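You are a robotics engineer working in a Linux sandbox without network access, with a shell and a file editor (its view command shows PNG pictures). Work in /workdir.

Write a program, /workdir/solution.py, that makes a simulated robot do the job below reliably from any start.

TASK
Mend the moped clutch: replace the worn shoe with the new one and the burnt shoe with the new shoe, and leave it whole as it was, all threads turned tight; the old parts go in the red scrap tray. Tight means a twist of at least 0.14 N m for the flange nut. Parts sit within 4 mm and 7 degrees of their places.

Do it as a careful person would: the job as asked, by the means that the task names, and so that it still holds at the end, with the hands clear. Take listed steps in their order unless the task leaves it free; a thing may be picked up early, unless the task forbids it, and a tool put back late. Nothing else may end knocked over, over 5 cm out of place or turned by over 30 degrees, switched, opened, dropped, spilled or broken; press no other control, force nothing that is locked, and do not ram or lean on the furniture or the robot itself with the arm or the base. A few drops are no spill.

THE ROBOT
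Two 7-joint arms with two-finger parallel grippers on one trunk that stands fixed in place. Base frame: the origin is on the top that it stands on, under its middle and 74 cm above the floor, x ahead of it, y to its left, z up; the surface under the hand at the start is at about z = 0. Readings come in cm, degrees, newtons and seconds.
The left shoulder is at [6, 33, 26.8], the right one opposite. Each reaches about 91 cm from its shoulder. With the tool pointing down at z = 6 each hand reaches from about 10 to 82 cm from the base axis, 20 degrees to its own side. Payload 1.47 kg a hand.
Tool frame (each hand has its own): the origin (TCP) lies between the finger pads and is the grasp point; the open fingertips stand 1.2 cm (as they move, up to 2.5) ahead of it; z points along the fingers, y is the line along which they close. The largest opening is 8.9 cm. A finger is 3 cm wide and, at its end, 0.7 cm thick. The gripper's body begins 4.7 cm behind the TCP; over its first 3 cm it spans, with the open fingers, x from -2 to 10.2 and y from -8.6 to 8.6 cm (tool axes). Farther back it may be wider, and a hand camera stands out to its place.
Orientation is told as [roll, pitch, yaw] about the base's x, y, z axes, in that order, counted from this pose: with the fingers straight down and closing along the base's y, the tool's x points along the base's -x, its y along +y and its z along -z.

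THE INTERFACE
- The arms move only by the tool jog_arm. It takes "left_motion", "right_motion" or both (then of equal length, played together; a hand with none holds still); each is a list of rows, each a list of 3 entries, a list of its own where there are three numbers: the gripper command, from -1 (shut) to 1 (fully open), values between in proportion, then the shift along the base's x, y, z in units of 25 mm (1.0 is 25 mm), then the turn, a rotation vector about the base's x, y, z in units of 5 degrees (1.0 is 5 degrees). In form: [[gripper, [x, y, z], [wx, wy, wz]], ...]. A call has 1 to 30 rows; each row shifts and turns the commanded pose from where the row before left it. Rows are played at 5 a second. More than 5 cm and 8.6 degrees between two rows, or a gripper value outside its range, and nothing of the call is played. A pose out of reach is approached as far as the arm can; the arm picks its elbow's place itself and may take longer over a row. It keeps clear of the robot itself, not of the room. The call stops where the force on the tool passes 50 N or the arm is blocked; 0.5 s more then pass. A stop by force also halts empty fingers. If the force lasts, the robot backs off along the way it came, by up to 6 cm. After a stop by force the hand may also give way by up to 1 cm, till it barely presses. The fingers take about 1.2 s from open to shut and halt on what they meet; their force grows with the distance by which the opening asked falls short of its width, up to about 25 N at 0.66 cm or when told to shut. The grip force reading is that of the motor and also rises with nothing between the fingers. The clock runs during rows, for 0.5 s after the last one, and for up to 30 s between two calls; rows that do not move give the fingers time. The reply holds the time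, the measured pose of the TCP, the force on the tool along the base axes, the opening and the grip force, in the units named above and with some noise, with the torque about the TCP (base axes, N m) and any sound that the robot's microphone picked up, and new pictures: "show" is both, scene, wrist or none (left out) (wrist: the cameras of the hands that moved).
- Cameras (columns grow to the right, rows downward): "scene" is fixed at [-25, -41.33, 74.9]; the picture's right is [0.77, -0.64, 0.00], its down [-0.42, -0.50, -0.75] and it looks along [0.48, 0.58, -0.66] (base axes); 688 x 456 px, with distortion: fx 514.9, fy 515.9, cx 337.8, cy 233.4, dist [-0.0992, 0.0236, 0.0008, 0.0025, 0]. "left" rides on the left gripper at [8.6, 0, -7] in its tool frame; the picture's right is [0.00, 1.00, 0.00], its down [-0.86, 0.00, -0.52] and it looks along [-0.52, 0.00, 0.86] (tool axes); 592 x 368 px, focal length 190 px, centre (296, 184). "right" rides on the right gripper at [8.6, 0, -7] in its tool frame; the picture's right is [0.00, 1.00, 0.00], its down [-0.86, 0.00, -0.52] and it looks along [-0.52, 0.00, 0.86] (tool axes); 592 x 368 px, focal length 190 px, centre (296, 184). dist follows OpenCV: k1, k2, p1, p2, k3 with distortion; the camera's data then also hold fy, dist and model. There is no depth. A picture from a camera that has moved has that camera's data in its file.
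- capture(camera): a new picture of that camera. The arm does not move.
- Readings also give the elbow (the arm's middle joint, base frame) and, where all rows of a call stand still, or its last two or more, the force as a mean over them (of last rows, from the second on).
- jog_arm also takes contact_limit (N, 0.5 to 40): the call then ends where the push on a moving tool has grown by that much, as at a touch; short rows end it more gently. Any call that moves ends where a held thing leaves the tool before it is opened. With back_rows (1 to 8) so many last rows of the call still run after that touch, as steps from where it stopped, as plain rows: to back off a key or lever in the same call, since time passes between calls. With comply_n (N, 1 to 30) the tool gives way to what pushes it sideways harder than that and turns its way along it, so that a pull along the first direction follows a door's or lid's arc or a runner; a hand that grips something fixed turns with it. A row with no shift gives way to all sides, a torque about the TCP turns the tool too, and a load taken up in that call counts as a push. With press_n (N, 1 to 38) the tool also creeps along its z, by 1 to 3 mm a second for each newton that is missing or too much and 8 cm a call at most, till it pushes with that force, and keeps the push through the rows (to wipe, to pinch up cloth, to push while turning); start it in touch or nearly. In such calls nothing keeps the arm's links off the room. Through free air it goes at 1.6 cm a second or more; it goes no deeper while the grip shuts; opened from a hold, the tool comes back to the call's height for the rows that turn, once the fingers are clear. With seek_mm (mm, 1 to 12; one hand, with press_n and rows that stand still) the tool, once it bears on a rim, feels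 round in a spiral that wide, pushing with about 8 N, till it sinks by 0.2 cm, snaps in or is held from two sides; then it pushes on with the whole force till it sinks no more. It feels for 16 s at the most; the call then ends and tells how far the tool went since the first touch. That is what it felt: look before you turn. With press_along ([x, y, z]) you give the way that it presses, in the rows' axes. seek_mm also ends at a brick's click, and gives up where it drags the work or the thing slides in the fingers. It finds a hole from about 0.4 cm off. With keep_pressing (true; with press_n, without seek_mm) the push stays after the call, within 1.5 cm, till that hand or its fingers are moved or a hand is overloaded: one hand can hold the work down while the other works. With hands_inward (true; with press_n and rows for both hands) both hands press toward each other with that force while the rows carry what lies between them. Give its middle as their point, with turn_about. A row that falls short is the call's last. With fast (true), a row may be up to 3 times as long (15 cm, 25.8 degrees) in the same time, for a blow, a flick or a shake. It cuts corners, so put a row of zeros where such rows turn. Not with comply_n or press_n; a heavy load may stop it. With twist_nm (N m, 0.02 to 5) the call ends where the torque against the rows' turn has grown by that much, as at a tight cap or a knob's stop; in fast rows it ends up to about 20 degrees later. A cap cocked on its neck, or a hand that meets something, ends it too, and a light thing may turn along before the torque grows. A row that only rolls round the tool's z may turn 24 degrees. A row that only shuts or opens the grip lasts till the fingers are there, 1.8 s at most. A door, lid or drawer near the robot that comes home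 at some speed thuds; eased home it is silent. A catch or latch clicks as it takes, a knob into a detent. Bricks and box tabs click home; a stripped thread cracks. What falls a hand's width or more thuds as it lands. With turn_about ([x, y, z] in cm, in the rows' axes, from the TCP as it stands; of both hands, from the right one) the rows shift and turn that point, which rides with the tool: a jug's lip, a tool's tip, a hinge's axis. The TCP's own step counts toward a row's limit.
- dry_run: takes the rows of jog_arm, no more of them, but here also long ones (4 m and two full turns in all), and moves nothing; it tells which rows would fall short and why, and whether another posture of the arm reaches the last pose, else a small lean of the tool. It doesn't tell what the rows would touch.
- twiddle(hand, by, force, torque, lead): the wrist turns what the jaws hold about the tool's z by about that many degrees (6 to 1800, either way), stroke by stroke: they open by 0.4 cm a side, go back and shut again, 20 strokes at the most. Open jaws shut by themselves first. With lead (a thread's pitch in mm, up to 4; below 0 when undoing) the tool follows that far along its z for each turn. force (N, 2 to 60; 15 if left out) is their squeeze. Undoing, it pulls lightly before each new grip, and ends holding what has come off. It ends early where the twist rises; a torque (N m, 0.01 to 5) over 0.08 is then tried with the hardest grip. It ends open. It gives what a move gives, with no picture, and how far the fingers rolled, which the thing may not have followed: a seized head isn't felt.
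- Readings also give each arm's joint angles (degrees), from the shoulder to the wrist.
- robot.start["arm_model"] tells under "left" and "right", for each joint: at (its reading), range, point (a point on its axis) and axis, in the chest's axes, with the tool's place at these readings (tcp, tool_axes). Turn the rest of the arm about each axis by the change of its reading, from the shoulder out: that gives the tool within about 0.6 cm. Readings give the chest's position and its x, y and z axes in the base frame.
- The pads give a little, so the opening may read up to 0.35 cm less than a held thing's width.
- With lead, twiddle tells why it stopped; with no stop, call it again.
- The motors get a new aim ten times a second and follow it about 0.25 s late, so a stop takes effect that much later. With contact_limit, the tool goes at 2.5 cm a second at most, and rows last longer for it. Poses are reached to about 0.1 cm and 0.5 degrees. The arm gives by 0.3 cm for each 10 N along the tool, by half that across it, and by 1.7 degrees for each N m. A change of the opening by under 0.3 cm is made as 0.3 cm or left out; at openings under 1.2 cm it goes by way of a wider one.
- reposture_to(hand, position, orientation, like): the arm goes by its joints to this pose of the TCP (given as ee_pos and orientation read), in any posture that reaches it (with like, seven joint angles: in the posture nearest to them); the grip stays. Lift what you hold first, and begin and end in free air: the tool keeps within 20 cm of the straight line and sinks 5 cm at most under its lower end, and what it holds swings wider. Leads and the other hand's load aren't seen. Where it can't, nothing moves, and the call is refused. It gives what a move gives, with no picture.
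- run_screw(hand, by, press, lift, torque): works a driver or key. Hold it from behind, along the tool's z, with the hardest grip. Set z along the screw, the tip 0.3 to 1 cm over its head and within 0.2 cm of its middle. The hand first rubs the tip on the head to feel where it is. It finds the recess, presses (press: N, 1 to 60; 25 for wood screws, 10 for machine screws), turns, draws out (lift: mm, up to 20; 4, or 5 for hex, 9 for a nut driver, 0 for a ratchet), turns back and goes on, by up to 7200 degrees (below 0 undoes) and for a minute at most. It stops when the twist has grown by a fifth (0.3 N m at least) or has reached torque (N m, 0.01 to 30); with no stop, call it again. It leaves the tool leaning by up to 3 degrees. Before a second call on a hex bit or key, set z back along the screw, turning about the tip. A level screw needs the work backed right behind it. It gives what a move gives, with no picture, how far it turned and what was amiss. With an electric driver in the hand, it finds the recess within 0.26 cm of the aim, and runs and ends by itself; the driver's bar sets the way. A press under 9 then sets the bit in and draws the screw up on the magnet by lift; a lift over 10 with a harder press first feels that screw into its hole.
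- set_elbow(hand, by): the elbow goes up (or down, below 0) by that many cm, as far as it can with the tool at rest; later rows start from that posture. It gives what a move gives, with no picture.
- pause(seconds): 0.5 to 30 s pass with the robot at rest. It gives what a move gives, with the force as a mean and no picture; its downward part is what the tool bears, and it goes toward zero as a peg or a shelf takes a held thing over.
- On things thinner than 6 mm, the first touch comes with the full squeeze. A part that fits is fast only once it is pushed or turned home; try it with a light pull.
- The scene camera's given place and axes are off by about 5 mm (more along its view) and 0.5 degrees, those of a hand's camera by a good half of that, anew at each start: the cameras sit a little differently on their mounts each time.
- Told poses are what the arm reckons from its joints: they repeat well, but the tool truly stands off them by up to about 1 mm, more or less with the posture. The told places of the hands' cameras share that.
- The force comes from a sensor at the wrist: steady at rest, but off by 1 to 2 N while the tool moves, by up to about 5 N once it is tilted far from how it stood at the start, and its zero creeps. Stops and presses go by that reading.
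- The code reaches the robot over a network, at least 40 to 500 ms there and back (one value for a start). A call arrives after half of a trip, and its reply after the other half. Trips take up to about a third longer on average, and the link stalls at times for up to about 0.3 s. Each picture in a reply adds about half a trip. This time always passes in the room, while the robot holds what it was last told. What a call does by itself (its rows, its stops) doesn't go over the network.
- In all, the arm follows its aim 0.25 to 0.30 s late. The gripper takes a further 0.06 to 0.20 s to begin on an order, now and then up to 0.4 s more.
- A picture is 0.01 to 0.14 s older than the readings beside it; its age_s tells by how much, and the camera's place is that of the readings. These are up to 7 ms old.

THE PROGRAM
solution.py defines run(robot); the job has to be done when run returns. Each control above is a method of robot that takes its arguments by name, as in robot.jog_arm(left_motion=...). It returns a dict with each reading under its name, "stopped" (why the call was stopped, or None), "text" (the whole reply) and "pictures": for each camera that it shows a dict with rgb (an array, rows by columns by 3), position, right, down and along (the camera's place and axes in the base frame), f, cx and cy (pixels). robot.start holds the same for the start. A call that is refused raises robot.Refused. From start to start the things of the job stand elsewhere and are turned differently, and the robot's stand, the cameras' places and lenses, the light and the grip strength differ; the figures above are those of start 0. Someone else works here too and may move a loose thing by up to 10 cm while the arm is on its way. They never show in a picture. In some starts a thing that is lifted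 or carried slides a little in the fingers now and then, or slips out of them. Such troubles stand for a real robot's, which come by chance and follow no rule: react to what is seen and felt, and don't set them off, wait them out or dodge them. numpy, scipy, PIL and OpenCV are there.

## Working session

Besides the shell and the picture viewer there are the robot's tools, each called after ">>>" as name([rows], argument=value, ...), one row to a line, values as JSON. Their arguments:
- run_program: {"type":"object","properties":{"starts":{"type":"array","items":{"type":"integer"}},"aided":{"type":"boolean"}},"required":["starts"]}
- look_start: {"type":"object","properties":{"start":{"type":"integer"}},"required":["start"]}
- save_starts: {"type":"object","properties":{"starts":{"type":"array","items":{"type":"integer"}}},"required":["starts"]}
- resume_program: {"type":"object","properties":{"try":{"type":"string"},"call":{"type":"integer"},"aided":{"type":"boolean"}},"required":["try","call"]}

Start 0 reads:
t: 0.0
left_ee_pos: [33.46, 20.53, 38.8]
left_orientation: [0.0, 0.0, 0.1]
left_wrist_force: [0.1, 0.1, -0.1]
left_moment: [-0.01, 0.01, 0.0]
left_width: 8.87
left_gripper_force: 0.1
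left_joint angles: [63.4, -37.5, -24.6, 119.6, -14.8, 95.1, -137.9]
left_elbow: [1.6, 46.6, 52.88]
right_ee_pos: [37.86, -10.03, 31.16]
right_orientation: [0.0, 0.1, 0.1]
right_wrist_force: [0.0, 0.0, 0.0]
right_moment: [0.0, 0.0, 0.0]
right_width: 8.87
right_gripper_force: 0.0
right_joint angles: [47.8, -17.1, -10.4, 120.4, -3.0, 76.5, -141.5]
right_elbow: [4.19, -36.4, 56.31]
chest position: [0.01, 0.01, 26.8]
chest axes: [[1.0, 0.0004, 0.0], [-0.0004, 1.0, 0.0], [0.0, 0.0, 1.0]]
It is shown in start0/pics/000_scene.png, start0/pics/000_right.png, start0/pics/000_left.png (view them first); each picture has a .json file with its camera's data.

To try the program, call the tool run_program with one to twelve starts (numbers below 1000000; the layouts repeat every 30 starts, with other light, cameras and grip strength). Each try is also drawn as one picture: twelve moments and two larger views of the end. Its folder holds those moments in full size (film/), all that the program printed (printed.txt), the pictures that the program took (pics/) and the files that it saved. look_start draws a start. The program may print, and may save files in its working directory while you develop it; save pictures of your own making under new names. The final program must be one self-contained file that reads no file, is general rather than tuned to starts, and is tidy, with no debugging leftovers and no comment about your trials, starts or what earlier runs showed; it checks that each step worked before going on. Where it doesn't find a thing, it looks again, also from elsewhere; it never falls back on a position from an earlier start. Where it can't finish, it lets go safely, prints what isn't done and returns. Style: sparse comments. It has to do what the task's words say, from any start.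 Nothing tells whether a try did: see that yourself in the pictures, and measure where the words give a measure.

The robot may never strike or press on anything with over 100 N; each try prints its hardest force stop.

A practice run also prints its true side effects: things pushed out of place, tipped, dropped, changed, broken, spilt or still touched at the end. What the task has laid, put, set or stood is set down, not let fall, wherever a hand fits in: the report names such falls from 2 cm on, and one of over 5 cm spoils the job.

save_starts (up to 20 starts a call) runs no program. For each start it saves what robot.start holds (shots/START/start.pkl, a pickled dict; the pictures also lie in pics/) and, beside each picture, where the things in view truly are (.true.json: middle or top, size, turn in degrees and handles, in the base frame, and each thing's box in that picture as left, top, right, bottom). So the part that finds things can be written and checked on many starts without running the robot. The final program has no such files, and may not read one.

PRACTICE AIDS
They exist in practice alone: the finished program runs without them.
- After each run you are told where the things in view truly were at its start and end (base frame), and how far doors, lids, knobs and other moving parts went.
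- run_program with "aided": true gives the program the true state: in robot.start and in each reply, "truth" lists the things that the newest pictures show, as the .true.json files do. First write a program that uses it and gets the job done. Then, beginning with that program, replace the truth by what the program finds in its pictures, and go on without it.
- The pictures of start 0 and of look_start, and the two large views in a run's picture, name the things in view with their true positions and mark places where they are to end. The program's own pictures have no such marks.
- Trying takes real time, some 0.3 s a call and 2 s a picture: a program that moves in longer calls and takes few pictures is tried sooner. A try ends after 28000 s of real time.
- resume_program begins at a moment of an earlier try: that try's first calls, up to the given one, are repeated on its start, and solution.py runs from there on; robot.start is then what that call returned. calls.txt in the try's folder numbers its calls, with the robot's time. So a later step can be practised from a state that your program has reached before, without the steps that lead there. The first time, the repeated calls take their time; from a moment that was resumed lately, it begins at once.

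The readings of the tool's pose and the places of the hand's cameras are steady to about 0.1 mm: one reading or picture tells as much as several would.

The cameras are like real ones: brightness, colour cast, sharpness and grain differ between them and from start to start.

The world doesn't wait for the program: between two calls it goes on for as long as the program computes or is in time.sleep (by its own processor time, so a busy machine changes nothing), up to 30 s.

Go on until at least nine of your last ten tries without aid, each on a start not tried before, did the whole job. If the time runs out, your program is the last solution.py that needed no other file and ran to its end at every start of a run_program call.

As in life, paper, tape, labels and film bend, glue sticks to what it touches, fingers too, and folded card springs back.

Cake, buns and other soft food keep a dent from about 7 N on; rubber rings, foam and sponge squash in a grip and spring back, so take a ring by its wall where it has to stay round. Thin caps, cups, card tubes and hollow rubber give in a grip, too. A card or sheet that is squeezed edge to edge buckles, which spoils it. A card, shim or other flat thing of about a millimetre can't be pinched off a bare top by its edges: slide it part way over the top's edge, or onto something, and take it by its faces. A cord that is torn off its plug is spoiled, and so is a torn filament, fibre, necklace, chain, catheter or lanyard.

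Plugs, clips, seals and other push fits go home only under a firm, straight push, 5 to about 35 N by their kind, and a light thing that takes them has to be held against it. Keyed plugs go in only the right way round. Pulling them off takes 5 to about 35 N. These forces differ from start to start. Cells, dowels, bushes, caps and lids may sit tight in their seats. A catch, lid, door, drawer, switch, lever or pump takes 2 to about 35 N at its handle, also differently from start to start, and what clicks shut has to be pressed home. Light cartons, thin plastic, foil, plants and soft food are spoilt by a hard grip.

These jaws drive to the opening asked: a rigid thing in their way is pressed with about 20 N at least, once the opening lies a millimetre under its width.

```bash
cd /workdir; ls -laR . | head -50; cat start0/pics/*.json
```

```text
.:
total 16
drwxr-xr-x  4 agent agent 4096 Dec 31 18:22 .
drwxr-xr-x 22 root  root  4096 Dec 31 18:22 ..
drwxr-xr-x  2 agent agent 4096 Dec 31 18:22 pics
drwxr-xr-x  3 agent agent 4096 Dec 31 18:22 start0

./pics:
total 8
drwxr-xr-x 2 agent agent 4096 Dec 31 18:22 .
drwxr-xr-x 4 agent agent 4096 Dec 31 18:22 ..

./start0:
total 12
drwxr-xr-x 3 agent agent 4096 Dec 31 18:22 .
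drwxr-xr-x 4 agent agent 4096 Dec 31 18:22 ..
drwxr-xr-x 2 agent agent 4096 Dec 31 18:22 pics

./start0/pics:
total 1120
drwxr-xr-x 2 agent agent   4096 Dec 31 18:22 .
drwxr-xr-x 3 agent agent   4096 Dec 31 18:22 ..
-rw-r--r-- 1 agent agent    192 Jan  1  1970 000_left.json
-rw-r--r-- 1 agent agent 321218 Jan  1  1970 000_left.png
-rw-r--r-- 1 agent agent    193 Jan  1  1970 000_right.json
-rw-r--r-- 1 agent agent 290040 Jan  1  1970 000_right.png
-rw-r--r-- 1 agent agent    272 Jan  1  1970 000_scene.json
-rw-r--r-- 1 agent agent 510892 Jan  1  1970 000_scene.png
{"position": [24.72, 20.56, 45.77], "right": [-0.0027, 1.0, 0.0013], "down": [0.8549, 0.0017, 0.5188], "along": [0.5188, 0.0025, -0.8549], "f": 189.6, "cx": 296.0, "cy": 184.0, "age_s": 0.108}{"position": [29.23, -10.07, 38.05], "right": [-0.0032, 1.0, 0.0012], "down": [0.8561, 0.0021, 0.5167], "along": [0.5167, 0.0028, -0.8561], "f": 189.6, "cx": 296.0, "cy": 184.0, "age_s": 0.132}{"position": [-25.0, -41.33, 74.9], "right": [0.7687, -0.6397, 0.0], "down": [-0.4202, -0.5049, -0.754], "along": [0.4823, 0.5796, -0.6569], "f": 514.9, "cx": 337.8, "cy": 233.4, "fy": 515.9, "dist": [-0.0992, 0.0236, 0.0008, 0.0025, 0], "model": "radial", "age_s": 0.109}
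```

View /workdir/start0/pics/000_scene.png

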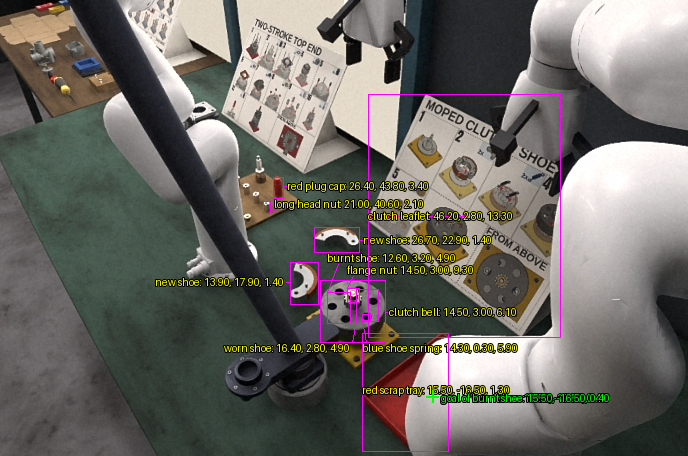

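View /workdir/start0/pics/000_right.png

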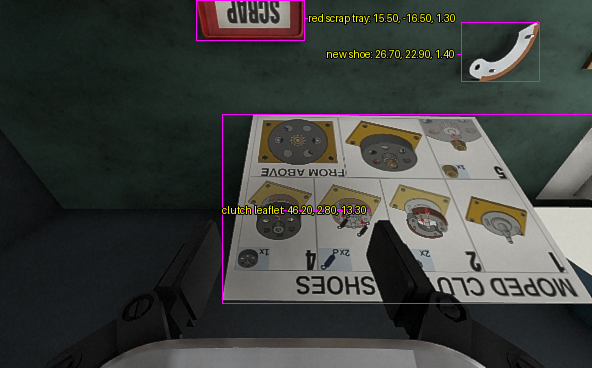

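View /workdir/start0/pics/000_left.png

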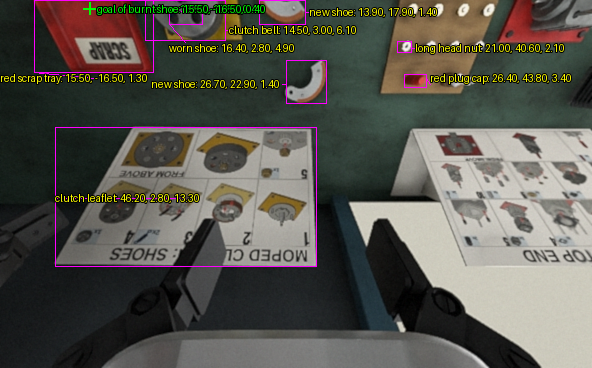

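>>> save_starts(starts=[0,1,2,3,4,5,6,7,8,9,10,11,12,13,14,15,16,17,18,19])

```text
shots/0: start.pkl, pics/000_scene.true.json, pics/000_right.true.json, pics/000_left.true.json
shots/1: start.pkl, pics/000_scene.true.json, pics/000_right.true.json, pics/000_left.true.json
shots/2: start.pkl, pics/000_scene.true.json, pics/000_right.true.json, pics/000_left.true.json
shots/3: start.pkl, pics/000_scene.true.json, pics/000_right.true.json, pics/000_left.true.json
shots/4: start.pkl, pics/000_scene.true.json, pics/000_right.true.json, pics/000_left.true.json
shots/5: start.pkl, pics/000_scene.true.json, pics/000_right.true.json, pics/000_left.true.json
shots/6: start.pkl, pics/000_scene.true.json, pics/000_right.true.json, pics/000_left.true.json
shots/7: start.pkl, pics/000_scene.true.json, pics/000_right.true.json, pics/000_left.true.json
shots/8: start.pkl, pics/000_scene.true.json, pics/000_right.true.json, pics/000_left.true.json
shots/9: start.pkl, pics/000_scene.true.json, pics/000_right.true.json, pics/000_left.true.json
shots/10: start.pkl, pics/000_scene.true.json, pics/000_right.true.json, pics/000_left.true.json
shots/11: start.pkl, pics/000_scene.true.json, pics/000_right.true.json, pics/000_left.true.json
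shots/12: start.pkl, pics/000_scene.true.json, pics/000_right.true.json, pics/000_left.true.json
shots/13: start.pkl, pics/000_scene.true.json, pics/000_right.true.json, pics/000_left.true.json
shots/14: start.pkl, pics/000_scene.true.json, pics/000_right.true.json, pics/000_left.true.json
shots/15: start.pkl, pics/000_scene.true.json, pics/000_right.true.json, pics/000_left.true.json
shots/16: start.pkl, pics/000_scene.true.json, pics/000_right.true.json, pics/000_left.true.json
shots/17: start.pkl, pics/000_scene.true.json, pics/000_right.true.json, pics/000_left.true.json
shots/18: start.pkl, pics/000_scene.true.json, pics/000_right.true.json, pics/000_left.true.json
shots/19: start.pkl, pics/000_scene.true.json, pics/000_right.true.json, pics/000_left.true.json
```

>>> look_start(start=1)

```text
t: 0.0
left_ee_pos: [43.67, 27.33, 34.0]
left_orientation: [0.0, 0.0, 0.0]
left_wrist_force: [-0.1, 0.0, 0.0]
left_moment: [0.0, -0.01, 0.0]
left_width: 8.88
left_gripper_force: 0.1
left_joint angles: [64.5, -28.5, -43.2, 116.9, -19.1, 84.9, -153.2]
left_elbow: [4.71, 44.1, 54.4]
right_ee_pos: [37.1, -12.67, 37.81]
right_orientation: [0.0, 0.0, -0.1]
right_wrist_force: [0.0, 0.2, -0.1]
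right_moment: [-0.03, 0.01, 0.0]
right_width: 8.88
right_gripper_force: 0.0
right_joint angles: [55.3, -21.0, -17.4, 112.0, -6.2, 88.0, -140.7]
right_elbow: [4.02, -38.69, 56.0]
chest position: [-0.01, 0.0, 26.81]
chest axes: [[1.0, 0.0, 0.0], [0.0, 1.0, 0.0], [0.0, 0.0, 1.0]]
pictures: runs/002_start1/pics/000_scene.png, runs/002_start1/pics/000_right.png, runs/002_start1/pics/000_left.png
```

```bash
cd /workdir; cat shots/0/pics/000_scene.true.json; echo; ls shots/0/pics; python3 -c "
import pickle
d=pickle.load(open('shots/0/start.pkl','rb'))
for k,v in d.items():
    if k!='pictures': print(k,':',v)
for k,v in d['pictures'].items():
    print(k,{a:(b if a!='rgb' else b.shape) for a,b in v.items()})
"; nproc; free -g; python3 -V; pip list 2>/dev/null
```

```text
{"time_s": 0.0, "things": [{"name": "new shoe", "centre": [13.9, 17.9, 1.4], "size": [9.4, 6.2, 2.8], "yaw": -110.0, "tilt": 0, "foot_top_z": [0.0, 2.8], "box": [290, 262, 318, 304]}, {"name": "new shoe", "centre": [26.7, 22.9, 1.4], "size": [9.4, 6.2, 2.8], "yaw": -31.0, "tilt": 0, "foot_top_z": [0.0, 2.8], "box": [314, 227, 359, 252]}, {"name": "blue shoe spring", "centre": [14.3, 0.3, 5.9], "size": [6.1, 1.1, 1.0], "yaw": 175.0, "tilt": 0, "foot_top_z": [5.4, 6.4], "box": [362, 314, 370, 320]}, {"name": "clutch bell", "centre": [14.5, 3.0, 6.1], "size": [11.3, 11.2, 5.0], "yaw": -90.0, "tilt": 0, "foot_top_z": [3.6, 8.6], "box": [320, 280, 385, 342]}, {"name": "flange nut", "centre": [14.5, 3.0, 9.3], "size": [2.2, 2.1, 1.3], "yaw": -90.0, "tilt": 0, "foot_top_z": [8.6, 9.9], "box": [347, 288, 359, 302]}, {"name": "worn shoe", "centre": [16.4, 2.8, 4.9], "size": [9.4, 6.2, 2.8], "yaw": -90.0, "tilt": 0, "foot_top_z": [3.5, 6.3], "box": [356, 289, 378, 321]}, {"name": "burnt shoe", "centre": [12.6, 3.2, 4.9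], "size": [9.4, 6.2, 2.8], "yaw": 90.0, "tilt": 0, "foot_top_z": [3.5, 6.3], "box": [327, 292, 350, 323]}, {"name": "red scrap tray", "top": [15.5, -16.5, 0.4], "size": [14.0, 18.0], "yaw": -90.0}, {"name": "clutch leaflet", "centre": [46.2, 2.8, 13.3], "size": [42.0, 19.3, 26.5], "yaw": -91.0, "tilt": 0, "foot_top_z": [0.0, 26.5], "box": [368, 94, 560, 337]}, {"name": "red scrap tray", "centre": [15.5, -16.5, 1.3], "size": [15.0, 19.0, 2.5], "yaw": -90.0, "tilt": 0, "foot_top_z": [0.0, 2.5], "box": [362, 333, 448, 451]}, {"name": "red plug cap", "centre": [26.4, 43.8, 3.4], "size": [2.0, 2.0, 5.0], "yaw": -90.0, "tilt": 0, "foot_top_z": [0.9, 5.9], "box": [273, 177, 283, 198]}, {"name": "long head nut", "centre": [21.0, 40.6, 2.1], "size": [1.3, 1.5, 2.4], "yaw": -90.0, "tilt": 0, "foot_top_z": [0.9, 3.3], "box": [263, 201, 270, 213]}]}
000_left.json
000_left.png
000_left.true.json
000_right.json
000_right.png
000_right.true.json
000_scene.json
000_scene.png
000_scene.true.json
stopped : None
text : t: 0.0
left_ee_pos: [33.46, 20.53, 38.8]
left_orientation: [0.0, 0.0, 0.1]
left_wrist_force: [0.1, 0.1, -0.1]
left_moment: [-0.01, 0.01, 0.0]
left_width: 8.87
left_gripper_force: 0.1
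left_joint angles: [63.4, -37.5, -24.6, 119.6, -14.8, 95.1, -137.9]
left_elbow: [1.6, 46.6, 52.88]
right_ee_pos: [37.86, -10.03, 31.16]
right_orientation: [0.0, 0.1, 0.1]
right_wrist_force: [0.0, 0.0, 0.0]
right_moment: [0.0, 0.0, 0.0]
right_width: 8.87
right_gripper_force: 0.0
right_joint angles: [47.8, -17.1, -10.4, 120.4, -3.0, 76.5, -141.5]
right_elbow: [4.19, -36.4, 56.31]
chest position: [0.01, 0.01, 26.8]
chest axes: [[1.0, 0.0004, 0.0], [-0.0004, 1.0, 0.0], [0.0, 0.0, 1.0]]
t : 0.0
left_ee_pos : [33.46, 20.53, 38.8]
left_orientation : [0.0, 0.0, 0.1]
left_wrist_force : [0.1, 0.1, -0.1]
left_moment : [-0.01, 0.01, 0.0]
left_width : 8.87
left_gripper_force : 0.1
left_joint angles : [63.4, -37.5, -24.6, 119.6, -14.8, 95.1, -137.9]
left_elbow : [1.6, 46.6, 52.88]
right_ee_pos : [37.86, -10.03, 31.16]
right_orientation : [0.0, 0.1, 0.1]
right_wrist_force : [0.0, 0.0, 0.0]
right_moment : [0.0, 0.0, 0.0]
right_width : 8.87
right_gripper_force : 0.0
right_joint angles : [47.8, -17.1, -10.4, 120.4, -3.0, 76.5, -141.5]
right_elbow : [4.19, -36.4, 56.31]
chest position : [0.01, 0.01, 26.8]
chest axes : [[1.0, 0.0004, 0.0], [-0.0004, 1.0, 0.0], [0.0, 0.0, 1.0]]
arm_model : {'left': {'at': [63.42, -37.52, -24.62, 119.62, -14.81, 95.1, -137.85], 'range': [[-175.0, 175.0], [-116.0, 118.0], [-175.0, 175.0], [-3.0, 181.0], [-175.0, 175.0], [-95.0, 178.0], [-175.0, 175.0]], 'point': [[6.0, 33.0, 0.0], [6.0, 33.0, 0.0], [-1.98, 48.96, 23.24], [1.67, 46.55, 26.15], [27.8, 25.59, 36.67], [27.8, 25.59, 36.67], [33.45, 20.5, 26.97]], 'axis': [[0.0, 0.0, -1.0], [0.8943, 0.4474, 0.0], [0.2725, -0.5447, -0.7931], [0.6653, 0.7022, -0.2537], [-0.7389, 0.6678, -0.0893], [0.6704, 0.742, 0.0009], [-0.0009, -0.0005, 1.0]], 'slides': [False, False, False, False, False, False, False], 'tcp': [33.46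, 20.51, 11.99], 'tool_axes': [[-1.0, -0.0008, -0.0009], [-0.0008, 1.0, 0.0005], [0.0009, 0.0005, -1.0]]}, 'right': {'at': [47.8, -17.1, -10.39, 120.38, -3.05, 76.51, -141.53], 'range': [[-175.0, 175.0], [-116.0, 118.0], [-175.0, 175.0], [-3.0, 181.0], [-175.0, 175.0], [-95.0, 178.0], [-175.0, 175.0]], 'point': [[6.0, -33.0, 0.0], [6.0, -33.0, 0.0], [0.21, -39.38, 28.01], [4.23, -36.36, 29.53], [31.94, -14.79, 29.04], [31.94, -14.79, 29.04], [37.87, -10.05, 19.33]], 'axis': [[0.0, 0.0, 1.0], [-0.7408, 0.6718, 0.0], [-0.1975, -0.2178, 0.9558], [-0.6128, 0.7885, 0.053], [0.76, 0.6064, -0.234], [-0.6234, 0.7819, 0.0014], [-0.0014, 0.0006, -1.0]], 'slides': [False, False, False, False, False, False, False], 'tcp': [37.85, -10.04, 4.35], 'tool_axes': [[-1.0, -0.0016, 0.0014], [-0.0016, 1.0, 0.0006], [-0.0014, 0.0006, -1.0]]}}
scene {'position': array([-25.  , -41.33,  74.9 ]), 'right': array([ 0.7687, -0.6397,  0.    ]), 'down': array([-0.4202, -0.5049, -0.754 ]), 'along': array([ 0.4823,  0.5796, -0.6569]), 'f': 514.9, 'cx': 337.8, 'cy': 233.4, 'fy': 515.9, 'dist': array([-0.0992,  0.0236,  0.0008,  0.0025,  0.    ]), 'model': 'radial', 'age_s': 0.109, 'rgb': (456, 688, 3)}
right {'position': array([ 29.23, -10.07,  38.05]), 'right': array([-0.0032,  1.    ,  0.0012]), 'down': array([0.8561, 0.0021, 0.5167]), 'along': array([ 0.5167,  0.0028, -0.8561]), 'f': 189.6, 'cx': 296.0, 'cy': 184.0, 'age_s': 0.132, 'rgb': (368, 592, 3)}
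left {'position': array([24.72, 20.56, 45.77]), 'right': array([-0.0027,  1.    ,  0.0013]), 'down': array([0.8549, 0.0017, 0.5188]), 'along': array([ 0.5188,  0.0025, -0.8549]), 'f': 189.6, 'cx': 296.0, 'cy': 184.0, 'age_s': 0.108, 'rgb': (368, 592, 3)}
2
               total        used        free      shared  buff/cache   available
Mem:               3           0           3           0           0           3
Swap:              0           0           0
Python 3.13.15
```

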